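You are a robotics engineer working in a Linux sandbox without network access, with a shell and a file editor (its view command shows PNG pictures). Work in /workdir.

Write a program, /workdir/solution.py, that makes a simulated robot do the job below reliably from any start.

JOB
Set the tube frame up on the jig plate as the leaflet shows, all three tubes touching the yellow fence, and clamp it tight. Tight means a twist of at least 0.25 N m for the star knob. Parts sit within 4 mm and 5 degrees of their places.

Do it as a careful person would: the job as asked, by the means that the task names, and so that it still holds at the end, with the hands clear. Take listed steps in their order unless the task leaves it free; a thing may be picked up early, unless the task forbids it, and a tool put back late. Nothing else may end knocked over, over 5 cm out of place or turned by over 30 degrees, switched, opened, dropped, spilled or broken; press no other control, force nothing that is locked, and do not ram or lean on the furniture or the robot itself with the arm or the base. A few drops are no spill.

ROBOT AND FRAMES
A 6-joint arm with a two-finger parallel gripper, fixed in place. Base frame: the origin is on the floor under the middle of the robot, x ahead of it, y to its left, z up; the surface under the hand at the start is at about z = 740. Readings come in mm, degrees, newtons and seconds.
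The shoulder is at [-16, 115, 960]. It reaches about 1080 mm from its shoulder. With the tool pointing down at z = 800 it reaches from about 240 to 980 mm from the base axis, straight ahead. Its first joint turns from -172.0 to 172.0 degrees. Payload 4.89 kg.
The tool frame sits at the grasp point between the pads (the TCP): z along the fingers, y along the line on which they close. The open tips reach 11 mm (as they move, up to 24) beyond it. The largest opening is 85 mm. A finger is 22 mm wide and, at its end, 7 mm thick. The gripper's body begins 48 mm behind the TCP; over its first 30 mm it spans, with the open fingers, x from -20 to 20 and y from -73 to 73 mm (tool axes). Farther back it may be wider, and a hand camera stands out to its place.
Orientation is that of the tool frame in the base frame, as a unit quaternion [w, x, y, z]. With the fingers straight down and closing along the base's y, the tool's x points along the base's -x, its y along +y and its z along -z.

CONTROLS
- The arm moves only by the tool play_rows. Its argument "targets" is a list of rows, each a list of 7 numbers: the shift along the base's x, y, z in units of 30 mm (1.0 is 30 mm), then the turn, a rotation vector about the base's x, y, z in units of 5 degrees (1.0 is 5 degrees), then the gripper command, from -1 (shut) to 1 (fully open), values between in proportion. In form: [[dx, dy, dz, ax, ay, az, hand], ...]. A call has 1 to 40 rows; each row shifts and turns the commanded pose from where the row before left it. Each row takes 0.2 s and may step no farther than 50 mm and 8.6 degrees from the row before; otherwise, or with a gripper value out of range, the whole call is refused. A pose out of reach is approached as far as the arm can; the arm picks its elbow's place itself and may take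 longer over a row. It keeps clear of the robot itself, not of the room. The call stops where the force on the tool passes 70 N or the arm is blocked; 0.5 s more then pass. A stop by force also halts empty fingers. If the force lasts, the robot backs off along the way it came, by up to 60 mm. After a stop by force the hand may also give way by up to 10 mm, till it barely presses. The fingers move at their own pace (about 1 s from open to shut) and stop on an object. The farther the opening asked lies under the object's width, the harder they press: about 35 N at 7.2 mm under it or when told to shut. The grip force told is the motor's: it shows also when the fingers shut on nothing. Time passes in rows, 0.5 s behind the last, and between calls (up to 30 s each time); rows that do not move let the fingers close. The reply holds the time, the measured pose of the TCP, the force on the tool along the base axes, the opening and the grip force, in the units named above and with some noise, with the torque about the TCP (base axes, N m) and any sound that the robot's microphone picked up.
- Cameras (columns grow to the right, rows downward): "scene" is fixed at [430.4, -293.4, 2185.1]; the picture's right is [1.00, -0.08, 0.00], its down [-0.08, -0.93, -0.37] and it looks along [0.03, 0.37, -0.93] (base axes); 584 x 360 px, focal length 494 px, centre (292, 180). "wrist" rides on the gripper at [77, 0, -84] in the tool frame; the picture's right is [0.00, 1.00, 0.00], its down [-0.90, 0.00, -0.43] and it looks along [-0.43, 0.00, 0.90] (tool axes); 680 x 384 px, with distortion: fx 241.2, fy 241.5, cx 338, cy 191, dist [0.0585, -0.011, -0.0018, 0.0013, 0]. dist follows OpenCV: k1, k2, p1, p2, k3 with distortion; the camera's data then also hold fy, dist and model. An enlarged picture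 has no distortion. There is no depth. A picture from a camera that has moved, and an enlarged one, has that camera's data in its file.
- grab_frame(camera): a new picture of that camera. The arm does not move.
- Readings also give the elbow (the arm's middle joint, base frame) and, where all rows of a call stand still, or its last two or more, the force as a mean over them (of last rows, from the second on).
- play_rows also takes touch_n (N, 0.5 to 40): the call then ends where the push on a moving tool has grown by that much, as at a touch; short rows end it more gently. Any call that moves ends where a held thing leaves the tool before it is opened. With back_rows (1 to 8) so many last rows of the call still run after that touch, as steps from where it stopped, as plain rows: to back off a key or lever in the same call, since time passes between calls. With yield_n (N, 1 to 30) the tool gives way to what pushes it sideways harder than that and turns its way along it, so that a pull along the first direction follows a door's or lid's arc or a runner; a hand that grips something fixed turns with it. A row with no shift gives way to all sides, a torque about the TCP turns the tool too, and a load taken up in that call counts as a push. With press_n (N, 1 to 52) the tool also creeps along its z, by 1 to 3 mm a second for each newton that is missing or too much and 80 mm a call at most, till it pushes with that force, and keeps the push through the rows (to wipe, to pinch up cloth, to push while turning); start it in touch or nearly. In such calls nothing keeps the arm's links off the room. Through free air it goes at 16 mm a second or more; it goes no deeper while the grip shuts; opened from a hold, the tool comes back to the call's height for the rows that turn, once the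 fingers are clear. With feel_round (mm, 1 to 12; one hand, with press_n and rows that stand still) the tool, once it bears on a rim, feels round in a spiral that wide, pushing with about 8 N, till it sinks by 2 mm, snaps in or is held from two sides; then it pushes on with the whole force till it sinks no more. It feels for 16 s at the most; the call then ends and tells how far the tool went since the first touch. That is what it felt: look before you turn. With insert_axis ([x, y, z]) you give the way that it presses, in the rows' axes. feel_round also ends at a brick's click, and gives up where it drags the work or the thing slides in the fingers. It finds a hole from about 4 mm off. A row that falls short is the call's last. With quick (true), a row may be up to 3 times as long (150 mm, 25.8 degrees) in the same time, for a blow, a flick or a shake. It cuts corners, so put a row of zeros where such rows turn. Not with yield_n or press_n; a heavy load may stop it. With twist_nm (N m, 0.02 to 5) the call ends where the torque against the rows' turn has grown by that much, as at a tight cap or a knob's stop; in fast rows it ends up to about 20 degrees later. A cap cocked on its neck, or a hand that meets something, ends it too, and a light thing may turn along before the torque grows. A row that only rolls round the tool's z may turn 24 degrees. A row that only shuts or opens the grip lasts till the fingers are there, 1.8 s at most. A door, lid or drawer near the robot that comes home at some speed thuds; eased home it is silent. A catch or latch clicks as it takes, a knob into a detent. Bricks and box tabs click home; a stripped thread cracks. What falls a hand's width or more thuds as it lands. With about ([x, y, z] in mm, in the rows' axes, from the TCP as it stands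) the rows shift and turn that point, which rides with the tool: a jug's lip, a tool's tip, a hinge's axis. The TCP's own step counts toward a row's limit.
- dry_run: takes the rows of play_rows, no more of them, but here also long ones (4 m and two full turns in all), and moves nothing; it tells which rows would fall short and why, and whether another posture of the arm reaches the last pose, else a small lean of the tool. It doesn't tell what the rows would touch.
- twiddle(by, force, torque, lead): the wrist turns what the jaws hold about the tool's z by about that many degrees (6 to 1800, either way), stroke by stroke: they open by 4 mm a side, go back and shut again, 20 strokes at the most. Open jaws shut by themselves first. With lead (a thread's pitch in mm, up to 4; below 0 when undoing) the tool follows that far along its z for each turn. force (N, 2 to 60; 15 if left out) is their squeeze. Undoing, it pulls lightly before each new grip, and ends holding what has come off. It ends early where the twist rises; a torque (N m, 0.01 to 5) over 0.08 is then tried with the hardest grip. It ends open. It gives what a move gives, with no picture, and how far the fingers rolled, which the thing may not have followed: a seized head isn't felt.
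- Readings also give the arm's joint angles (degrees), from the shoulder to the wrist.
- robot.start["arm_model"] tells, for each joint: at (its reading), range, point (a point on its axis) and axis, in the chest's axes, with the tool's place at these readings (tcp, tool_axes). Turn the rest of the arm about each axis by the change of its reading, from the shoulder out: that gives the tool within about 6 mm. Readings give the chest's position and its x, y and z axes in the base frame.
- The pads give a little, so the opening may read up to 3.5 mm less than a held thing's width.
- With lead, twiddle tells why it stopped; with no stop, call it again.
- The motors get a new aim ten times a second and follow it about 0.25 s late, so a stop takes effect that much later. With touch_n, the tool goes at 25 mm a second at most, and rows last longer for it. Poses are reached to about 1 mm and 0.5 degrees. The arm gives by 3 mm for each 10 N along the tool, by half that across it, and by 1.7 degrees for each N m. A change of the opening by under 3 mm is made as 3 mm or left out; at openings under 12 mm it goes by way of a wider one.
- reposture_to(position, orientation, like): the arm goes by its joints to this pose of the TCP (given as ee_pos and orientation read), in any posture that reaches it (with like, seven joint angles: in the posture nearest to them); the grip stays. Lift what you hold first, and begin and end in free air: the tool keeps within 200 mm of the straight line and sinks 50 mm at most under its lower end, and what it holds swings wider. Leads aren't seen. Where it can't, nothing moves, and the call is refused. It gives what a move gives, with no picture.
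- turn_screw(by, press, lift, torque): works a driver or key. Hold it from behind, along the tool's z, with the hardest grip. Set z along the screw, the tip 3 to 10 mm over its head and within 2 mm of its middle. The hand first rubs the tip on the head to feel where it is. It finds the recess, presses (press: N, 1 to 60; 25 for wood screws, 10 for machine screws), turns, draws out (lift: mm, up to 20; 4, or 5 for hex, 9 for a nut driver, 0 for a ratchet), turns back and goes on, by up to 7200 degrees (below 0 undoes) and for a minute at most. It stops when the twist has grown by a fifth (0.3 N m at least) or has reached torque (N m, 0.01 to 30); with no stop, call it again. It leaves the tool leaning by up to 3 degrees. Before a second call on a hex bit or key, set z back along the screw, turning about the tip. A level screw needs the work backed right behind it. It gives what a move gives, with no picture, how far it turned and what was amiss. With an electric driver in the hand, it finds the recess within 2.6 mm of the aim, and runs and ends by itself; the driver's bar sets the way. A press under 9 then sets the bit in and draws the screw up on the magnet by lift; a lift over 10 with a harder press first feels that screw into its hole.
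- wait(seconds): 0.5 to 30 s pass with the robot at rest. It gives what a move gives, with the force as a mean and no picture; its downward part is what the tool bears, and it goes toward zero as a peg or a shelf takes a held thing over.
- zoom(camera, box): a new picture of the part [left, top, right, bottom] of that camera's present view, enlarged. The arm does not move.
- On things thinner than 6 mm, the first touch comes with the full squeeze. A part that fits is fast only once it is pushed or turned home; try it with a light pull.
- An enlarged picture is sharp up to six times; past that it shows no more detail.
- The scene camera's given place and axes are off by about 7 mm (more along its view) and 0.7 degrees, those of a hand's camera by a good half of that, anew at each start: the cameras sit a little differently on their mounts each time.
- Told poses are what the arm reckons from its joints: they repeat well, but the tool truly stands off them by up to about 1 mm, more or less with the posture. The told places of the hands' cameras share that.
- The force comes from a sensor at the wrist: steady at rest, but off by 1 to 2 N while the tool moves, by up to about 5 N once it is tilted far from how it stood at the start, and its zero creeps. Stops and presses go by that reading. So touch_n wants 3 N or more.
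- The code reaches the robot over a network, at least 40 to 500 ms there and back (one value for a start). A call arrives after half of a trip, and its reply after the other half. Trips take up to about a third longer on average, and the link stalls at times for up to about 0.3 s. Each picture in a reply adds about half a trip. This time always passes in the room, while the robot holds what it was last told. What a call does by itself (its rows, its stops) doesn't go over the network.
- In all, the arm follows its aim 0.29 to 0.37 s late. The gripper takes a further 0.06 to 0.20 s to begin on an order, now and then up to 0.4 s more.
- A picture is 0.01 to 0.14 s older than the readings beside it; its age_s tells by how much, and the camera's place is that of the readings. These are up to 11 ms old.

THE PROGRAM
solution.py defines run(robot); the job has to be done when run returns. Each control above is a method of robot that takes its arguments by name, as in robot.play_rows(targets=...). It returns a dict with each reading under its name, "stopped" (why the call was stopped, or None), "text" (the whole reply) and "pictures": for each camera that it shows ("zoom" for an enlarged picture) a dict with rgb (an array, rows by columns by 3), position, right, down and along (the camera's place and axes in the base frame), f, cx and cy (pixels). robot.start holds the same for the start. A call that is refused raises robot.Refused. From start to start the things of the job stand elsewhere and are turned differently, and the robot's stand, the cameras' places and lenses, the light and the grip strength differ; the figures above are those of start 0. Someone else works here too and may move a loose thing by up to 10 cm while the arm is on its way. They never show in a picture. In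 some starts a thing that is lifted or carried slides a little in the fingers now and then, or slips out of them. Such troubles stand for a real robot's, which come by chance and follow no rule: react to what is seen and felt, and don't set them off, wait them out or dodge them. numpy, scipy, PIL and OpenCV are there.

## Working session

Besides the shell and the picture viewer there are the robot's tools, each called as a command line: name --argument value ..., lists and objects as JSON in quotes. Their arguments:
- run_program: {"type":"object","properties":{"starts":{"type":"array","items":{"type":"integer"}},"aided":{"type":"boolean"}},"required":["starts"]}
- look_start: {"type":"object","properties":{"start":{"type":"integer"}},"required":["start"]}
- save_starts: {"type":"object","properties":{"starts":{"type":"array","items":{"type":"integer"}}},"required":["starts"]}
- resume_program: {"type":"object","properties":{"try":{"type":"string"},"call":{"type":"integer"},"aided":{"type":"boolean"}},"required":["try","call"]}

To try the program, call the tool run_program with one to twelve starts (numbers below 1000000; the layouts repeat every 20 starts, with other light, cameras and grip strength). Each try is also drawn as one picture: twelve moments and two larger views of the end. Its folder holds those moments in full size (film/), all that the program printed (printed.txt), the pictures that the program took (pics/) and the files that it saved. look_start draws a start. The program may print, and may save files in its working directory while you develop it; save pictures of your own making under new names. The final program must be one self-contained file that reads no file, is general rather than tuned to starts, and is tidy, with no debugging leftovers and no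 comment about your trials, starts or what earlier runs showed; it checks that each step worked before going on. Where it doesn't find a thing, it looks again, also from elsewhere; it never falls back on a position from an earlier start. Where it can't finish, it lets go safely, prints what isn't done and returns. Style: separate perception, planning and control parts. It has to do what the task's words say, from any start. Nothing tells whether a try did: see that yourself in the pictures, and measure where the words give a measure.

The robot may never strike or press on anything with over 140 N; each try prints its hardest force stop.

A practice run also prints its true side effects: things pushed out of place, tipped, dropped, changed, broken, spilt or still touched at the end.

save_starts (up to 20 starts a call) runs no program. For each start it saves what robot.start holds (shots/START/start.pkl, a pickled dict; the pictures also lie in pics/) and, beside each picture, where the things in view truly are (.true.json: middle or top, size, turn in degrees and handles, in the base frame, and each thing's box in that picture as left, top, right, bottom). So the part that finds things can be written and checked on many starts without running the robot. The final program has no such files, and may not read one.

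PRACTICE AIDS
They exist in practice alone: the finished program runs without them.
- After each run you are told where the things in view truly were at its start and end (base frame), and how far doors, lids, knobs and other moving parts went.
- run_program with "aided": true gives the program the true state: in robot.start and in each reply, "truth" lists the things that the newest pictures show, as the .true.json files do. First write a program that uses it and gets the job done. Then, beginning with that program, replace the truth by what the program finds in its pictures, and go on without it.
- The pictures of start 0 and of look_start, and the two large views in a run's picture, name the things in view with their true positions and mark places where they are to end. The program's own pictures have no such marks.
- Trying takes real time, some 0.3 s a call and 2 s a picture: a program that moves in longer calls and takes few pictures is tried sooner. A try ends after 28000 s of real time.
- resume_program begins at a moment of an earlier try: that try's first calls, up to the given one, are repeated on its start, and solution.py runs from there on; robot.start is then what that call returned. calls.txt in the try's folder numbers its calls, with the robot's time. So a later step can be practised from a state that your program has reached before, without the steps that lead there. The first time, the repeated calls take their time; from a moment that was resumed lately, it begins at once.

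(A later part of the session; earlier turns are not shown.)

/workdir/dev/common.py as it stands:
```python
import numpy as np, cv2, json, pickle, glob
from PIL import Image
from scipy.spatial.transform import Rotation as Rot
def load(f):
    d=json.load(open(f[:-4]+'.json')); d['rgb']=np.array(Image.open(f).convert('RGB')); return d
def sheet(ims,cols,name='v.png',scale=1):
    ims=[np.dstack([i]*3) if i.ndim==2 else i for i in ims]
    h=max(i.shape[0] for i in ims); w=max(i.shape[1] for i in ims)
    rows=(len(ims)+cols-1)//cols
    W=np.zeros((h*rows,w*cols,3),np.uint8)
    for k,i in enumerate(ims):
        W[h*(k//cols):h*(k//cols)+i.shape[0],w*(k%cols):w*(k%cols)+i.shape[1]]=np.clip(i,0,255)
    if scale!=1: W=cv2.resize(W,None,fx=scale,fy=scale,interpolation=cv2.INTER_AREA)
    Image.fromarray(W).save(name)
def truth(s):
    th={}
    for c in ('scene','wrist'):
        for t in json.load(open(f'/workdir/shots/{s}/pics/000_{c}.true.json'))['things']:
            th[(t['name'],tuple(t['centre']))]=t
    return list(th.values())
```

View /workdir/v2.png

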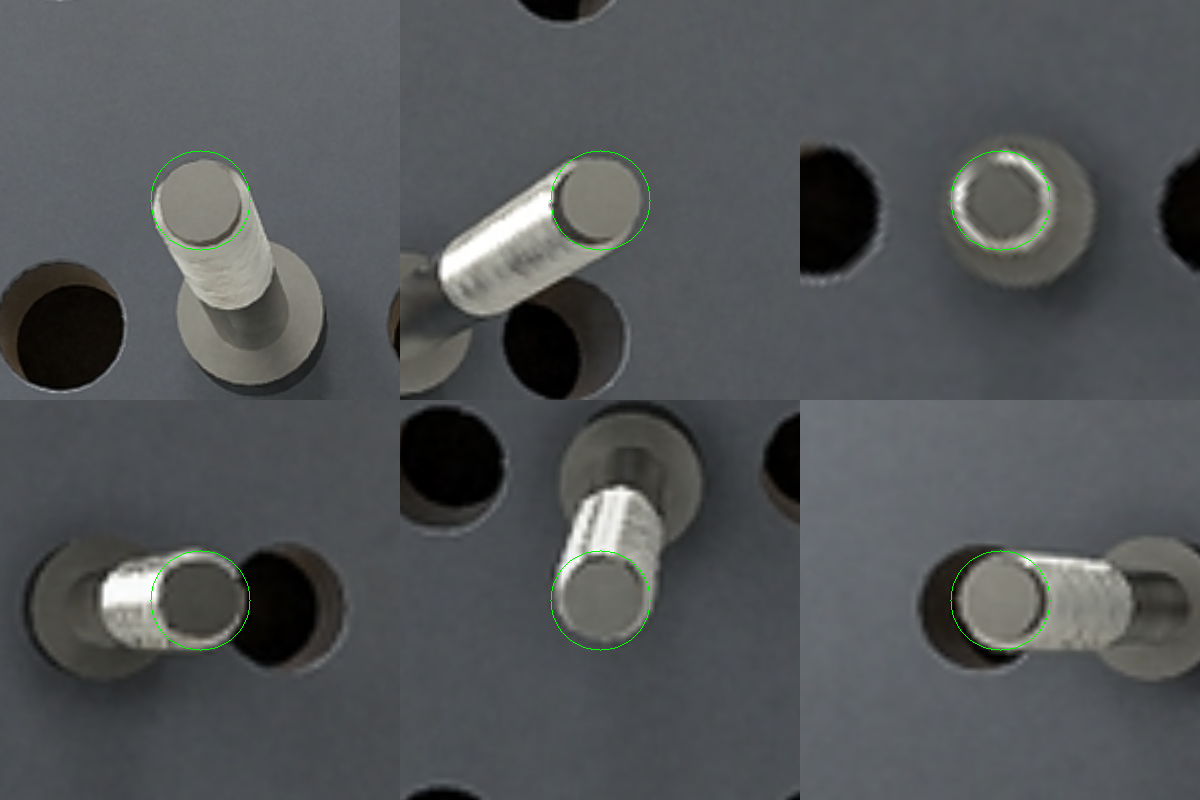

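```bash
cd /workdir/dev; cat > p0_head.py <<'EOF'
"""Set a tube frame up on a jig plate and clamp it.

The leaflet's steps: four stop pins into the plate, two long tubes against pins and
fence, the short tube between them along the fence, the clamp bar over the stud, the
star knob screwed down on it.

Parts of this file: geometry, perception, planning, control, the job.
Lengths are in mm, angles in degrees, forces in N.  The jig frame has its origin at the
foot of the stud, x away from the fence, z up.
"""
from dataclasses import dataclass, field

import cv2
import numpy as np
from scipy import ndimage
from scipy.optimize import least_squares
from scipy.spatial.transform import Rotation

# ======================================================================================
# Geometry
# ======================================================================================

TABLE_Z_GUESS = 740.0
PLATE_HEIGHT = 24.0
PLATE_X, PLATE_Y = (-160.0, 110.0), (-125.0, 125.0)
FENCE_X, FENCE_Y, FENCE_HEIGHT = (-157.0, -137.0), (-110.0, 110.0), 12.0
HOLE_RADIUS = 8.0
HOLES = np.array([[x, y, 0.0] for x in (-75, -25, 25, 75) for y in (-100, -50, 0, 50, 100)])
STUD_RADIUS, STUD_HEIGHT = 5.0, 56.0

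CAMERA_IN_TOOL = np.array([77.0, 0.0, -84.0])
CAMERA_PITCH = 25.6
UP = np.array([0.0, 0.0, 1.0])


def turn(axis, degrees):
    """Rotation matrix about an axis."""
    axis = np.asarray(axis, float)
    return Rotation.from_rotvec(axis / np.linalg.norm(axis) * degrees, degrees=True).as_matrix()


def rotation(vector):
    return Rotation.from_rotvec(vector, degrees=True).as_matrix()


def rotation_vector(matrix):
    return Rotation.from_matrix(matrix).as_rotvec(degrees=True)


def wrap(angle, period=360.0):
    return (angle + period / 2) % period - period / 2


def bearing(vector):
    return float(np.degrees(np.arctan2(vector[1], vector[0])))


def heading(yaw):
    return np.array([np.cos(np.radians(yaw)), np.sin(np.radians(yaw)), 0.0])


def ring(count):
    """Unit vectors round the z axis."""
    angles = np.linspace(0, 2 * np.pi, count, endpoint=False)
    return np.stack([np.cos(angles), np.sin(angles), np.zeros(count)], axis=1)


def tool_down(yaw, lean=0.0):
    """Tool axes, fingers down, camera on the side opposite to `yaw`.

    A positive lean swings the fingers towards the camera's side.
    """
    return turn(UP, yaw) @ np.diag([-1.0, 1.0, -1.0]) @ turn([0, 1, 0], lean)


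@dataclass
class Pose:
    """A rigid placement: position p and axes R (columns)."""
    p: np.ndarray
    R: np.ndarray

    @staticmethod
    def flat(position, yaw=0.0):
        return Pose(np.array(position, float), turn(UP, yaw))

    @property
    def yaw(self):
        return bearing(self.R[:, 0])

    def apply(self, points):
        return np.asarray(points, float) @ self.R.T + self.p

    def local(self, points):
        return (np.asarray(points, float) - self.p) @ self.R

    def inverse(self):
        return Pose(-self.R.T @ self.p, self.R.T)

    def shifted(self, shift):
        return Pose(self.p + shift, self.R)

    def __matmul__(self, other):
        return Pose(self.apply(other.p), self.R @ other.R)


EOF
cat > p1_view.py <<'EOF'
# ======================================================================================
# Perception: pictures
# ======================================================================================

class View:
    """A picture and the camera that took it.

    `mount` corrects the told camera: shift and rotation vector in the camera's own axes.
    """

    def __init__(self, picture, mount=np.zeros(6)):
        self.rgb = np.asarray(picture["rgb"], np.float32)
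        axes = np.array([picture["right"], picture["down"], picture["along"]], float).T
        self.told = Pose(np.array(picture["position"], float), Rotation.from_matrix(axes).as_matrix())
        self.f = float(picture["f"])
        self.centre = np.array([picture["cx"], picture["cy"]], float)
        if "dist" in picture:
            lens = np.array([[self.f, 0, self.centre[0]],
                             [0, picture.get("fy", self.f), self.centre[1]], [0, 0, 1.0]])
            ideal = lens.copy()
            ideal[1, 1] = self.f
            self.rgb = cv2.undistort(self.rgb, lens, np.array(picture["dist"], float), None, ideal)
        self.remount(mount)

    def remount(self, mount):
        self.camera = self.told @ Pose(np.asarray(mount[:3]), rotation(mount[3:6]))

    def project(self, points):
        q = self.camera.local(points)
        return q[..., :2] / np.maximum(q[..., 2:], 1e-3) * self.f + self.centre

    def on_level(self, pixels, z):
        """Where the rays through these pixels meet the level plane at height z."""
        flat = (np.asarray(pixels, float) - self.centre) / self.f
        rays = np.concatenate([flat, np.ones(flat.shape[:-1] + (1,))], axis=-1) @ self.camera.R.T
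        return self.camera.p + rays * ((z - self.camera.p[2]) / np.minimum(rays[..., 2:], -1e-3))

    def contains(self, points, border=2):
        uv = self.project(points)
        height, width = self.rgb.shape[:2]
        return ((uv[..., 0] >= border) & (uv[..., 0] < width - border)
                & (uv[..., 1] >= border) & (uv[..., 1] < height - border))

    def sample(self, points, image=None):
        """Values of the picture (or a map of its size) at 3D points; NaN outside of it."""
        image = self.rgb if image is None else image
        uv = np.clip(self.project(points), -1e4, 1e4).astype(np.float32)
        grid = uv.reshape(-1, uv.shape[-2], 2)
        values = cv2.remap(image, grid[..., 0], grid[..., 1], cv2.INTER_LINEAR, borderValue=(np.nan,) * 4)
        return values.reshape(uv.shape[:-1] + image.shape[2:])

    def mm_per_pixel(self, point):
        return float(self.camera.local(point)[2] / self.f)


def hsv_of(rgb):
    """Hue (degrees), saturation and value (0 to 1)."""
    hsv = cv2.cvtColor(np.nan_to_num(rgb).astype(np.float32) / 255, cv2.COLOR_RGB2HSV)
    return hsv[..., 0], hsv[..., 1], hsv[..., 2]


def blobs(mask, least):
    """Pixel coordinates (column, row) of each connected region with at least so many pixels."""
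    count, labels, stats, _ = cv2.connectedComponentsWithStats(mask.astype(np.uint8))
    return [np.argwhere(labels == k)[:, ::-1].astype(float)
            for k in range(1, count) if stats[k, cv2.CC_STAT_AREA] >= least]


def bounding_rectangle(points):
    """Centre, length, width and direction of the smallest rectangle round level points."""
    centre, (a, b), angle = cv2.minAreaRect(points[:, :2].astype(np.float32))
    return np.array(centre), max(a, b), min(a, b), angle if a >= b else angle + 90


def disc(radius):
    size = 2 * int(round(radius)) + 1
    return cv2.getStructuringElement(cv2.MORPH_ELLIPSE, (size, size))


# ======================================================================================
# Perception: the jig
# ======================================================================================

def find_jig_roughly(view, plate_z):
    """The jig frame from its yellow fence and the grey plate beside it, or None."""
    hue, saturation, value = hsv_of(view.rgb)
    yellow = (hue > 34) & (hue < 58) & (saturation > 0.6) & (value > 0.3)
    grey = ((saturation < 0.33) & (value < 0.6)).astype(np.float32)
    patch = np.stack(np.meshgrid(np.linspace(-110, 90, 12), np.linspace(-100, 100, 12), [0.0]), -1).reshape(-1, 3)
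    best, best_score = None, 0.6
    for pixels in blobs(cv2.morphologyEx(yellow.astype(np.uint8), cv2.MORPH_CLOSE, disc(3)), 40):
        centre, length, width, direction = bounding_rectangle(view.on_level(pixels, plate_z + FENCE_HEIGHT))
        if not (180 < length < 260 and 8 < width < 45):
            continue
        sides = [Pose.flat(np.append(centre, plate_z) - np.mean(FENCE_X) * heading(yaw), yaw)
                 for yaw in (direction + 90, direction - 90)]
        scores = [np.nan_to_num(view.sample(side.apply(patch), grey)).mean() for side in sides]
        if max(scores) > best_score and max(scores) > min(scores) + 0.15:
            best, best_score = sides[int(np.argmax(scores))], max(scores)
    return best


def dark_spots(view, z):
    """Centres, on the level z, of the dark spots that are about as large as a plate hole."""
    grey = view.rgb.mean(axis=2)
    dark = grey < 0.6 * cv2.medianBlur(grey.astype(np.uint8), 61)
    spots = []
    for pixels in blobs(cv2.morphologyEx(dark.astype(np.uint8), cv2.MORPH_OPEN, disc(1)), 20):
        centre, length, width, _ = bounding_rectangle(view.on_level(pixels, z))
        if 8 < width and length < 22:
            spots.append(np.append(centre, z))
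    return np.array(spots).reshape(-1, 3)


def snap_to_holes(view, jig):
    """Move a rough jig frame onto the hole pattern that the view shows, or None."""
    spots = dark_spots(view, jig.p[2])
    if len(spots) < 10:
        return None
    best, best_count = None, 9
    for yaw in jig.yaw + np.arange(-8, 8.1, 2):
        holes = Pose.flat(jig.p, yaw).apply(HOLES)
        offsets = (spots[:, None] - holes[None]).reshape(-1, 3)
        for shift in offsets[np.linalg.norm(offsets, axis=1) < 35]:
            count = np.sum(np.linalg.norm(offsets - shift, axis=1) < 7)
            if count > best_count:
                best, best_count = Pose.flat(jig.p + shift, yaw), count
    if best is None:
        return None
    distances = np.linalg.norm(spots[:, None] - best.apply(HOLES)[None], axis=2)
    spot_index, hole_index = np.nonzero(distances < 9)
    pixels = view.project(spots[spot_index])
    fit = least_squares(lambda x: (view.project(Pose.flat(x[:3], x[3]).apply(HOLES[hole_index])) - pixels).ravel(),
                        np.append(best.p, best.yaw), loss="soft_l1")
    return Pose.flat(fit.x[:3], fit.x[3])


def fit_hole(view, centre, radius=HOLE_RADIUS, reach=5.0):
    """Centre of the dark, level hole of this radius near `centre`, or None."""
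    rays = ring(48)
    design = np.column_stack([rays[:, :2], np.ones(len(rays))])
    for window in (reach, 2.0, 1.3):
        radii = np.arange(radius - window, radius + window, 0.1)
        profiles = view.sample(centre + rays[:, None] * radii[None, :, None]).mean(axis=2)
        if np.isnan(profiles).any():
            return None
        slopes = ndimage.gaussian_filter1d(profiles, 2.5, axis=1, order=1, mode="nearest")
        found = radii[slopes.argmax(axis=1)]
        solution = np.array([0.0, 0.0, radius])
        for scale in (2.0, 1.0, 0.5, 0.25, 0.25):
            weights = 1 / np.sqrt(1 + ((design @ solution - found) / scale) ** 2)
            solution = np.linalg.lstsq(design * weights[:, None], found * weights, rcond=None)[0]
        centre = centre + [solution[0], solution[1], 0.0]
    scatter = np.percentile(np.abs(design @ solution - found), 80)
    return centre if scatter < 0.5 and abs(solution[2] - radius) < 0.6 else None


def sight_holes(view, jig):
    """Jig-frame places and pixels of the plate holes that show in full."""
    places, pixels = [], []
    for hole in HOLES:
        centre = fit_hole(view, jig.apply(hole))
        if centre is not None:
            places.append(hole)
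            pixels.append(view.project(centre))
    return np.array(places).reshape(-1, 3), np.array(pixels).reshape(-1, 2)


def calibrate(sightings, jig):
    """Jig frame, camera mount and residual (pixels) from (view, places, pixels) of several poses."""
    def residuals(x):
        frame = Pose.flat(x[6:9], x[9])
        errors = [x[:3] / 10, x[3:6]]
        for view, places, pixels in sightings:
            view.remount(x[:6])
            errors.append((view.project(frame.apply(places)) - pixels).ravel())
        return np.concatenate(errors)

    fit = least_squares(residuals, np.concatenate([np.zeros(6), jig.p, [jig.yaw]]), loss="soft_l1", f_scale=0.4)
    error = float(np.median(np.abs(residuals(fit.x)[6:])))
    return Pose.flat(fit.x[6:9], fit.x[9]), fit.x[:6], error


EOF
cat p0_head.py p1_view.py > core.py; cat > t2.py <<'EOF'
from common import *
from core import *
for s in range(20):
    st=pickle.load(open(f'/workdir/shots/{s}/start.pkl','rb'))
    js=[find_jig_roughly(View(st['pictures'][c]),764) for c in ('scene','wrist')]
    print(s,[None if j is None else (j.p[:2].round().tolist(),round(wrap(j.yaw))) for j in js], st['joint angles'])
EOF
python3 t2.py
```

```text
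0 [([546.0, 249.0], -44), ([551.0, 237.0], -46)] [33.4, 12.6, 0.0, 82.1, 94.8, 90.0, 33.4]
1 [([614.0, 443.0], -45), ([609.0, 449.0], -45)] [73.2, 11.4, 0.0, 87.1, 98.5, 90.0, 73.2]
2 [([539.0, 248.0], -45), None] [-40.2, 8.9, 0.0, 84.3, 93.2, 90.0, -40.2]
3 [([436.0, 405.0], -46), ([434.0, 416.0], -45)] [70.9, 9.3, 0.0, 88.3, 97.6, 90.0, 71.0]
4 [([620.0, 316.0], -45), ([618.0, 310.0], -45)] [47.7, -12.8, 0.0, 109.6, 96.8, 90.0, 47.7]
5 [([643.0, 432.0], -45), ([643.0, 419.0], -45)] [46.1, 13.8, 0.0, 87.4, 101.3, 90.0, 46.1]
6 [([613.0, 366.0], -45), ([624.0, 373.0], -45)] [-4.3, 1.5, 0.0, 106.9, 108.3, 90.0, -4.3]
7 [([552.0, 527.0], -45), None] [-16.9, 0.6, 0.0, 105.0, 105.7, 90.0, -16.9]
8 [([511.0, 344.0], -45), None] [-7.4, 5.8, 0.0, 101.2, 107.0, 90.1, -7.6]
9 [None, ([473.0, 450.0], -45)] [46.2, 2.8, 0.0, 95.5, 98.4, 90.0, 46.2]
10 [([555.0, 434.0], -45), None] [-11.0, -1.2, 0.0, 94.7, 93.5, 90.0, -11.0]
11 [([474.0, 366.0], -45), None] [21.4, 11.8, 0.0, 87.1, 98.9, 90.0, 21.4]
12 [([617.0, 315.0], -44), ([612.0, 310.0], -45)] [44.0, 8.0, 0.0, 90.7, 98.8, 90.0, 43.9]
13 [None, ([510.0, 343.0], -45)] [43.7, 11.9, 0.0, 84.8, 96.6, 90.0, 43.7]
14 [([629.0, 448.0], -45), ([629.0, 450.0], -45)] [12.9, -13.5, 0.0, 111.4, 98.1, 90.0, 13.0]
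15 [([495.0, 387.0], -44), None] [1.7, 3.2, 0.0, 101.4, 104.6, 90.0, 1.6]
16 [None, ([649.0, 411.0], -45)] [19.9, 9.2, 0.0, 94.4, 103.7, 90.0, 19.9]
17 [([510.0, 339.0], -45), None] [-18.4, 1.6, 0.0, 107.7, 109.3, 90.0, -18.4]
18 [([557.0, 253.0], -45), None] [-17.6, 3.1, 0.0, 102.0, 105.2, 89.9, -17.5]
19 [None, ([541.0, 304.0], -45)] [34.6, -10.2, 0.0, 113.8, 103.6, 90.0, 34.5]
```

```bash
cd /workdir/dev; cat > p4_arm.py <<'EOF'
# ======================================================================================
# Control
# ======================================================================================

class Trouble(Exception):
    """A step did not work; the message tells what was seen or felt."""


class Arm:
    """Moves the tool along straight lines and keeps the newest readings."""

    ROW_SHIFT, ROW_TURN = 30.0, 5.0

    def __init__(self, robot):
        self.robot = robot
        self.mount = np.zeros(6)
        self.command = 1.0
        self.note(robot.start)

    def note(self, reply):
        w, x, y, z = reply["orientation"]
        self.pose = Pose(np.array(reply["ee_pos"], float), Rotation.from_quat([x, y, z, w]).as_matrix())
        self.force = np.array(reply["ft_force"], float)
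        self.width = float(reply["width"])
        self.reply = reply
        return reply

    def play(self, steps, **options):
        """Play (shift, rotation vector) steps; returns why they were stopped, or None."""
        rows = [[*(np.asarray(shift) / self.ROW_SHIFT).tolist(), *(np.asarray(spin) / self.ROW_TURN).tolist(),
                 self.command] for shift, spin in steps]
        for first in range(0, len(rows), 40):
            if self.note(self.robot.play_rows(targets=rows[first:first + 40], **options))["stopped"]:
                break
        return self.reply["stopped"]

    def steps_to(self, goal, stride, swing):
        """Even steps to the goal that turn the wrist the way round on which it has room."""
        yaws = [wrist_yaw(pose) for pose in (self.pose, goal)]
        rests = [turn(UP, -yaw) @ pose.R for yaw, pose in zip(yaws, (self.pose, goal))]
        tilt = rotation_vector(rests[1] @ rests[0].T)
        shift = goal.p - self.pose.p
        count = int(np.ceil(max(np.linalg.norm(shift) / stride, np.hypot(yaws[1] - yaws[0], np.linalg.norm(tilt)) / swing, 1)))
        axes = [turn(UP, yaws[0] + t * (yaws[1] - yaws[0])) @ rotation(t * tilt) @ rests[0]
                for t in np.linspace(0, 1, count + 1)]
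        return [(shift / count, rotation_vector(after @ before.T)) for before, after in zip(axes, axes[1:])]

    def move(self, goal, stride=40.0, swing=7.5, rest=1, **options):
        return self.play(self.steps_to(goal, stride, swing) + [(np.zeros(3), np.zeros(3))] * rest, **options)

    def look(self, box):
        return View(self.robot.zoom(camera="wrist", box=[int(v) for v in box])["pictures"]["zoom"], self.mount)


EOF
cat > p3_plan.py <<'EOF'
# ======================================================================================
# Planning
# ======================================================================================

def wrist_yaw(pose):
    """The tool's yaw, counted so that the last joint is mid-range where it faces away from the base."""
    outward = bearing(pose.p)
    return outward + wrap(bearing(pose.R[:, 1]) - 90 - outward)


def viewpoint(target, yaw, distance, lean=0.0, slant=13.0):
    """Tool pose whose camera sees the target at this distance, `slant` degrees off the tool's axis."""
    axes = tool_down(yaw, lean)
    sight = np.array([-np.sin(np.radians(slant)), 0.0, np.cos(np.radians(slant))])
    return Pose(target - axes @ (CAMERA_IN_TOOL + distance * sight), axes)


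EOF
cat > job0.py <<'EOF'
def run(robot):
    import pickle
    arm=Arm(robot)
    js=[find_jig_roughly(View(robot.start['pictures'][c]),764) for c in ('wrist','scene')]
    jig=[j for j in js if j is not None][0]
    F=jig.yaw+90*round(wrap(bearing(jig.p)-jig.yaw)/90)
    WIDE=[113,0,567,256]
    sightings=[]
    for k,(dy,dist,lean) in enumerate(((0,340,0),(-90,260,0),(-45,260,-22),(45,260,18),(90,260,0))):
        arm.move(viewpoint(jig.p,F+dy,dist,lean),rest=2)
        v=arm.look(WIDE)
        if k==0: jig=snap_to_holes(v,jig)
        pl,px=sight_holes(v,jig); sightings.append((v,pl,px))
    jig,arm.mount,err=calibrate(sightings,jig)
    print('cal',[len(s[1]) for s in sightings],jig.p.round(1),round(jig.yaw,2),arm.mount.round(2),err)
    for x in (-360,0,330):
        arm.move(viewpoint(jig.apply([x,20,-24]),F,400,0,slant=10),rest=2)
        arm.look(WIDE)
        if x==0:
            robot.grab_frame(camera='wrist')
    arm.move(viewpoint(jig.apply([-60,310,100]),F,330,20,slant=13),rest=2)
    arm.look([150,30,530,244])
    robot.grab_frame(camera='scene')
    pickle.dump(dict(p=jig.p,yaw=jig.yaw,mount=arm.mount),open('cal.pkl','wb'))
EOF
cat p0_head.py p1_view.py p3_plan.py p4_arm.py job0.py > ../solution.py
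```

```text
(no output)
```

run_program --starts '[1]'

```text
start 1: the program ran to its end; ended at 29 s after 20 calls; force stops 0; side effects: none; picture: runs/006_start1/film.png
truly, at the start (base frame, mm): stop pin middle [669.0, 222.0, 765.0], turned -60.0 degrees; stop pin middle [854.0, 108.0, 759.0], turned -13.0 degrees; stop pin middle [837.0, 339.0, 759.0], turned -119.0 degrees; stop pin middle [787.0, 113.0, 759.0], turned 22.0 degrees; long square tube middle [452.0, 618.0, 755.0], turned -134.0 degrees; long square tube middle [421.0, 690.0, 755.0], turned 52.0 degrees; short square tube middle [256.0, 707.0, 755.0], turned -140.0 degrees; clamp bar middle [756.0, 400.0, 747.0], turned 137.0 degrees; star knob middle [719.0, 166.0, 755.0], turned -8.0 degrees
truly, at the end (base frame, mm): stop pin middle [669.0, 222.0, 765.0], turned -60.0 degrees; stop pin middle [854.0, 108.0, 759.0], turned -13.0 degrees; stop pin middle [837.0, 339.0, 759.0], turned -119.0 degrees; stop pin middle [787.0, 113.0, 759.0], turned 22.0 degrees; long square tube middle [452.0, 618.0, 755.0], turned -134.0 degrees; long square tube middle [421.0, 690.0, 755.0], turned 52.0 degrees; short square tube middle [256.0, 707.0, 755.0], turned -140.0 degrees; clamp bar middle [756.0, 400.0, 747.0], turned 137.0 degrees; star knob middle [719.0, 166.0, 755.0], turned -8.0 degrees; leaflet middle [901.0, 658.0, 873.0], turned -49.0 degrees
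cal [16, 17, 18, 12, 17] [618.8 449.1 763.5] -44.99 [ 1.19  2.53 -1.75  0.18  0.21  0.  ] 0.09142009420730801
```

run_program --starts '[0,2,3,4,5,6,7,8,9,10]'

```text
start 0: the program ran to its end; ended at 28 s after 20 calls; force stops 0; side effects: none; picture: runs/007_start0/film.png
truly, at the start (base frame, mm): stop pin middle [685.0, 338.0, 759.0], turned 86.0 degrees; stop pin middle [890.0, 190.0, 759.0], turned -139.0 degrees; stop pin middle [531.0, 5.0, 759.0], turned 137.0 degrees; stop pin middle [727.0, 54.0, 759.0], turned -31.0 degrees; long square tube middle [278.0, 616.0, 755.0], turned 35.0 degrees; long square tube middle [356.0, 430.0, 755.0], turned 33.0 degrees; short square tube middle [504.0, 452.0, 755.0], turned 48.0 degrees; clamp bar middle [805.0, -52.0, 747.0], turned 118.0 degrees; star knob middle [630.0, -73.0, 755.0], turned -168.0 degrees; leaflet middle [785.0, 515.0, 873.0], turned -44.0 degrees
truly, at the end (base frame, mm): stop pin middle [685.0, 338.0, 759.0], turned 86.0 degrees; stop pin middle [890.0, 190.0, 759.0], turned -139.0 degrees; stop pin middle [531.0, 5.0, 759.0], turned 137.0 degrees; stop pin middle [727.0, 54.0, 759.0], turned -31.0 degrees; long square tube middle [278.0, 616.0, 755.0], turned 35.0 degrees; long square tube middle [356.0, 430.0, 755.0], turned 33.0 degrees; short square tube middle [504.0, 452.0, 755.0], turned 48.0 degrees; clamp bar middle [805.0, -52.0, 747.0], turned 118.0 degrees; star knob middle [630.0, -73.0, 755.0], turned -168.0 degrees; leaflet middle [785.0, 515.0, 873.0], turned -44.0 degrees
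cal [15, 0, 6, 17, 4] [548.9 237.5 763.9] -45.18 [ 1.6  -2.21 -5.08  0.05  0.07 -0.2 ] 0.10214319826313556

start 2: the program ran to its end; ended at 38 s after 20 calls; force stops 0; side effects: none; picture: runs/007_start2/film.png
truly, at the start (base frame, mm): stop pin middle [546.0, 34.0, 759.0], turned 150.0 degrees; stop pin middle [364.0, 210.0, 759.0], turned 179.0 degrees; stop pin middle [918.0, -52.0, 759.0], turned 96.0 degrees; stop pin middle [773.0, -13.0, 759.0], turned -114.0 degrees; long square tube middle [303.0, 348.0, 755.0], turned 53.0 degrees; long square tube middle [360.0, 515.0, 755.0], turned -47.0 degrees; short square tube middle [223.0, 437.0, 755.0], turned 52.0 degrees; clamp bar middle [895.0, 159.0, 747.0], turned 69.0 degrees; star knob middle [756.0, 69.0, 755.0], turned -59.0 degrees
truly, at the end (base frame, mm): stop pin middle [546.0, 34.0, 759.0], turned 150.0 degrees; stop pin middle [918.0, -52.0, 759.0], turned 96.0 degrees; stop pin middle [773.0, -13.0, 759.0], turned -114.0 degrees; long square tube middle [303.0, 348.0, 755.0], turned 53.0 degrees; long square tube middle [360.0, 515.0, 755.0], turned -47.0 degrees; short square tube middle [223.0, 437.0, 755.0], turned 52.0 degrees; clamp bar middle [895.0, 159.0, 747.0], turned 69.0 degrees; star knob middle [756.0, 69.0, 755.0], turned -59.0 degrees; leaflet middle [690.0, 557.0, 873.0], turned -38.0 degrees
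cal [14, 0, 0, 15, 0] [549.8 237.3 758.9] -45.16 [-7.04 -0.15 -1.53  0.18  0.27  0.  ] 0.07642146627860313

start 3: the program ran to its end; ended at 29 s after 20 calls; force stops 0; side effects: none; picture: runs/007_start3/film.png
truly, at the start (base frame, mm): stop pin middle [293.0, 323.0, 759.0], turned 38.0 degrees; stop pin middle [634.0, 427.0, 759.0], turned -96.0 degrees; stop pin middle [673.0, 54.0, 759.0], turned 53.0 degrees; stop pin middle [527.0, 565.0, 759.0], turned -87.0 degrees; long square tube middle [107.0, 614.0, 755.0], turned -148.0 degrees; long square tube middle [308.0, 600.0, 755.0], turned -124.0 degrees; short square tube middle [262.0, 776.0, 755.0], turned 118.0 degrees; clamp bar middle [622.0, 126.0, 747.0], turned 121.0 degrees; star knob middle [380.0, 271.0, 755.0], turned -43.0 degrees
truly, at the end (base frame, mm): stop pin middle [634.0, 427.0, 759.0], turned -96.0 degrees; stop pin middle [673.0, 54.0, 759.0], turned 53.0 degrees; stop pin middle [527.0, 565.0, 759.0], turned -87.0 degrees; long square tube middle [107.0, 614.0, 755.0], turned -148.0 degrees; long square tube middle [308.0, 600.0, 755.0], turned -124.0 degrees; short square tube middle [262.0, 776.0, 755.0], turned 118.0 degrees; clamp bar middle [622.0, 126.0, 747.0], turned 121.0 degrees; leaflet middle [734.0, 593.0, 873.0], turned -37.0 degrees
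cal [15, 17, 18, 13, 20] [442.1 412.8 763.8] -45.13 [-0.32  0.81  0.54 -0.23 -0.13  0.06] 0.10160388893207539

start 4: the program ran to its end; ended at 33 s after 20 calls; force stops 0; side effects: none; picture: runs/007_start4/film.png
truly, at the start (base frame, mm): stop pin middle [457.0, 257.0, 759.0], turned -179.0 degrees; stop pin middle [946.0, 184.0, 759.0], turned -42.0 degrees; stop pin middle [744.0, 422.0, 759.0], turned 162.0 degrees; stop pin middle [936.0, 23.0, 759.0], turned -32.0 degrees; long square tube middle [424.0, 622.0, 755.0], turned 47.0 degrees; long square tube middle [465.0, 570.0, 755.0], turned -128.0 degrees; short square tube middle [312.0, 667.0, 755.0], turned -86.0 degrees; clamp bar middle [821.0, 139.0, 747.0], turned -35.0 degrees; star knob middle [910.0, 305.0, 755.0], turned 20.0 degrees
truly, at the end (base frame, mm): stop pin middle [946.0, 184.0, 759.0], turned -42.0 degrees; stop pin middle [744.0, 422.0, 759.0], turned 162.0 degrees; stop pin middle [936.0, 23.0, 759.0], turned -32.0 degrees; long square tube middle [424.0, 622.0, 755.0], turned 47.0 degrees; long square tube middle [465.0, 570.0, 755.0], turned -128.0 degrees; short square tube middle [312.0, 667.0, 755.0], turned -86.0 degrees; clamp bar middle [821.0, 139.0, 747.0], turned -35.0 degrees; star knob middle [910.0, 305.0, 755.0], turned 20.0 degrees; leaflet middle [823.0, 598.0, 873.0], turned -39.0 degrees
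cal [17, 17, 19, 16, 18] [618.7 308.2 764.2] -44.84 [-2.05 -1.48  4.37  0.04  0.42  0.09] 0.08535876848891633

start 5: the program ran to its end; ended at 34 s after 20 calls; force stops 0; side effects: none; picture: runs/007_start5/film.png
truly, at the start (base frame, mm): stop pin middle [784.0, 177.0, 752.0], turned -134.0 degrees; stop pin middle [632.0, 200.0, 759.0], turned 76.0 degrees; stop pin middle [880.0, 426.0, 759.0], turned 143.0 degrees; stop pin middle [904.0, 71.0, 759.0], turned 81.0 degrees; long square tube middle [549.0, 613.0, 755.0], turned -137.0 degrees; long square tube middle [378.0, 602.0, 755.0], turned 59.0 degrees; short square tube middle [492.0, 753.0, 755.0], turned -28.0 degrees; clamp bar middle [878.0, 284.0, 747.0], turned -51.0 degrees; star knob middle [818.0, 100.0, 755.0], turned -134.0 degrees
truly, at the end (base frame, mm): stop pin middle [784.0, 177.0, 752.0], turned -134.0 degrees; stop pin middle [632.0, 200.0, 759.0], turned 76.0 degrees; stop pin middle [880.0, 426.0, 759.0], turned 143.0 degrees; stop pin middle [904.0, 71.0, 759.0], turned 81.0 degrees; long square tube middle [549.0, 613.0, 755.0], turned -137.0 degrees; long square tube middle [378.0, 602.0, 755.0], turned 59.0 degrees; short square tube middle [492.0, 753.0, 755.0], turned -28.0 degrees; clamp bar middle [878.0, 284.0, 747.0], turned -51.0 degrees; star knob middle [818.0, 100.0, 755.0], turned -134.0 degrees
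cal [17, 10, 0, 17, 19] [654.3 414.6 764.3] -44.93 [-3.24  0.93 -5.62 -0.57  0.11 -0.26] 0.07930187682870837

start 6: the program ran to its end; ended at 30 s after 20 calls; force stops 0; side effects: none; picture: runs/007_start6/film.png
truly, at the start (base frame, mm): stop pin middle [718.0, 131.0, 759.0], turned -69.0 degrees; stop pin middle [764.0, 512.0, 759.0], turned 70.0 degrees; stop pin middle [846.0, 384.0, 759.0], turned 180.0 degrees; stop pin middle [910.0, 409.0, 759.0], turned -108.0 degrees; long square tube middle [608.0, 598.0, 755.0], turned -170.0 degrees; long square tube middle [408.0, 677.0, 755.0], turned -43.0 degrees; short square tube middle [310.0, 543.0, 755.0], turned 112.0 degrees; clamp bar middle [859.0, 145.0, 747.0], turned -141.0 degrees; star knob middle [922.0, 295.0, 755.0], turned 149.0 degrees
truly, at the end (base frame, mm): stop pin middle [718.0, 131.0, 759.0], turned -69.0 degrees; stop pin middle [764.0, 512.0, 759.0], turned 70.0 degrees; stop pin middle [846.0, 384.0, 759.0], turned 180.0 degrees; stop pin middle [910.0, 409.0, 759.0], turned -108.0 degrees; long square tube middle [608.0, 598.0, 755.0], turned -170.0 degrees; long square tube middle [408.0, 677.0, 755.0], turned -43.0 degrees; short square tube middle [310.0, 543.0, 755.0], turned 112.0 degrees; clamp bar middle [859.0, 145.0, 747.0], turned -141.0 degrees; star knob middle [922.0, 295.0, 755.0], turned 149.0 degrees
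cal [17, 0, 10, 0, 0] [617.6 380.4 766.7] -45.17 [ 7.02 -2.26  0.56  0.18  0.14 -0.06] 0.03945481530905681

start 7: the program ran to its end; ended at 31 s after 20 calls; force stops 0; side effects: none; picture: runs/007_start7/film.png
truly, at the start (base frame, mm): stop pin middle [715.0, 488.0, 759.0], turned 31.0 degrees; stop pin middle [747.0, 354.0, 752.0], turned -134.0 degrees; stop pin middle [689.0, 294.0, 759.0], turned 68.0 degrees; stop pin middle [811.0, 405.0, 759.0], turned 71.0 degrees; long square tube middle [357.0, 644.0, 755.0], turned 50.0 degrees; long square tube middle [213.0, 723.0, 755.0], turned -78.0 degrees; short square tube middle [304.0, 853.0, 755.0], turned 38.0 degrees; clamp bar middle [738.0, 582.0, 747.0], turned 33.0 degrees; star knob middle [878.0, 247.0, 755.0], turned -115.0 degrees
truly, at the end (base frame, mm): stop pin middle [715.0, 488.0, 759.0], turned 31.0 degrees; stop pin middle [747.0, 354.0, 752.0], turned -134.0 degrees; stop pin middle [689.0, 294.0, 759.0], turned 68.0 degrees; stop pin middle [811.0, 405.0, 759.0], turned 71.0 degrees; long square tube middle [357.0, 644.0, 755.0], turned 50.0 degrees; long square tube middle [213.0, 723.0, 755.0], turned -78.0 degrees; short square tube middle [304.0, 853.0, 755.0], turned 38.0 degrees; clamp bar middle [738.0, 582.0, 747.0], turned 33.0 degrees; star knob middle [878.0, 247.0, 755.0], turned -115.0 degrees
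cal [13, 0, 12, 17, 0] [548.4 519.1 763.2] -44.91 [ 0.25 -2.53 -2.24  0.46  0.35 -0.15] 0.09158033881487881

start 8: the program ran to its end; ended at 28 s after 20 calls; force stops 0; side effects: none; picture: runs/007_start8/film.png
truly, at the start (base frame, mm): stop pin middle [684.0, 150.0, 759.0], turned 121.0 degrees; stop pin middle [591.0, 215.0, 759.0], turned 19.0 degrees; stop pin middle [406.0, 213.0, 759.0], turned -35.0 degrees; stop pin middle [699.0, 324.0, 753.0], turned 28.0 degrees; long square tube middle [448.0, 579.0, 755.0], turned 28.0 degrees; long square tube middle [322.0, 576.0, 755.0], turned 41.0 degrees; short square tube middle [303.0, 737.0, 755.0], turned 141.0 degrees; clamp bar middle [834.0, 154.0, 747.0], turned 56.0 degrees; star knob middle [710.0, 44.0, 755.0], turned -28.0 degrees
truly, at the end (base frame, mm): stop pin middle [684.0, 150.0, 759.0], turned 121.0 degrees; stop pin middle [591.0, 215.0, 759.0], turned 19.0 degrees; stop pin middle [699.0, 324.0, 753.0], turned 28.0 degrees; long square tube middle [448.0, 579.0, 755.0], turned 28.0 degrees; long square tube middle [322.0, 576.0, 755.0], turned 41.0 degrees; short square tube middle [303.0, 737.0, 755.0], turned 141.0 degrees; clamp bar middle [834.0, 154.0, 747.0], turned 56.0 degrees; star knob middle [710.0, 44.0, 755.0], turned -28.0 degrees; leaflet middle [738.0, 600.0, 873.0], turned -46.0 degrees
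cal [17, 18, 19, 15, 18] [512.3 343.4 763.8] -44.78 [ 2.58 -2.31 -3.07 -0.42 -0.4   0.26] 0.10434520078375442

start 9: the program ran to its end; ended at 33 s after 20 calls; force stops 0; side effects: none; picture: runs/007_start9/film.png
truly, at the start (base frame, mm): stop pin middle [553.0, 580.0, 759.0], turned -110.0 degrees; stop pin middle [409.0, 297.0, 759.0], turned 126.0 degrees; stop pin middle [466.0, 232.0, 759.0], turned -7.0 degrees; stop pin middle [511.0, 309.0, 759.0], turned -164.0 degrees; long square tube middle [401.0, 632.0, 755.0], turned 50.0 degrees; long square tube middle [224.0, 569.0, 755.0], turned 56.0 degrees; short square tube middle [246.0, 773.0, 755.0], turned 105.0 degrees; clamp bar middle [673.0, 185.0, 747.0], turned 164.0 degrees; star knob middle [808.0, 390.0, 755.0], turned -88.0 degrees
truly, at the end (base frame, mm): stop pin middle [553.0, 580.0, 759.0], turned -110.0 degrees; stop pin middle [511.0, 309.0, 759.0], turned -164.0 degrees; long square tube middle [401.0, 632.0, 755.0], turned 50.0 degrees; long square tube middle [224.0, 569.0, 755.0], turned 56.0 degrees; short square tube middle [246.0, 773.0, 755.0], turned 105.0 degrees; clamp bar middle [673.0, 185.0, 747.0], turned 164.0 degrees; star knob middle [808.0, 390.0, 755.0], turned -88.0 degrees; leaflet middle [743.0, 686.0, 873.0], turned -46.0 degrees
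cal [16, 18, 19, 17, 18] [477.  449.7 763.7] -44.91 [ 1.57  0.45  2.11 -0.27 -0.25  0.07] 0.07928335376723794

start 10: the program ran to its end; ended at 28 s after 20 calls; force stops 0; side effects: none; picture: runs/007_start10/film.png
truly, at the start (base frame, mm): stop pin middle [623.0, 334.0, 759.0], turned -171.0 degrees; stop pin middle [785.0, 329.0, 759.0], turned -55.0 degrees; stop pin middle [829.0, 101.0, 759.0], turned -25.0 degrees; stop pin middle [695.0, 507.0, 759.0], turned -6.0 degrees; long square tube middle [346.0, 535.0, 755.0], turned 45.0 degrees; long square tube middle [396.0, 664.0, 755.0], turned -133.0 degrees; short square tube middle [245.0, 791.0, 755.0], turned 9.0 degrees; clamp bar middle [748.0, 195.0, 747.0], turned 111.0 degrees; star knob middle [570.0, 192.0, 755.0], turned -72.0 degrees
truly, at the end (base frame, mm): stop pin middle [623.0, 334.0, 759.0], turned -171.0 degrees; stop pin middle [785.0, 329.0, 759.0], turned -55.0 degrees; stop pin middle [829.0, 101.0, 759.0], turned -25.0 degrees; stop pin middle [695.0, 507.0, 759.0], turned -6.0 degrees; long square tube middle [346.0, 535.0, 755.0], turned 45.0 degrees; long square tube middle [396.0, 664.0, 755.0], turned -133.0 degrees; short square tube middle [245.0, 791.0, 755.0], turned 9.0 degrees; clamp bar middle [748.0, 195.0, 747.0], turned 111.0 degrees; leaflet middle [736.0, 727.0, 873.0], turned -37.0 degrees
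cal [17, 18, 19, 15, 19] [547.3 448.8 764.6] -44.84 [-3.69 -0.87 -3.34 -0.26  0.22 -0.06] 0.10999960506103434
```

```bash
cd /workdir; ls runs runs/006_start1 runs/006_start1/pics
```

```text
runs:
002_start1
003_start4
004_start0
005_start0
006_start1
007_start0
007_start10
007_start2
007_start3
007_start4
007_start5
007_start6
007_start7
007_start8
007_start9

runs/006_start1:
cal.pkl
calls.txt
film
film.png
pics
printed.txt
solution.py

runs/006_start1/pics:
000_scene.json
000_scene.png
000_wrist.json
000_wrist.png
002_zoom.json
002_zoom.png
005_zoom.json
005_zoom.png
007_zoom.json
007_zoom.png
010_zoom.json
010_zoom.png
012_zoom.json
012_zoom.png
015_zoom.json
015_zoom.png
017_zoom.json
017_zoom.png
018_wrist.json
018_wrist.png
021_zoom.json
021_zoom.png
023_zoom.json
023_zoom.png
024_scene.json
024_scene.png
```

```bash
cd /workdir/dev; sed -i 's/pl,px=sight_holes(v,jig)/pl,px=sight_holes(v,snap_to_holes(v,jig))/' job0.py; cat p0_head.py p1_view.py p3_plan.py p4_arm.py job0.py > ../solution.py
```

```text
(no output)
```

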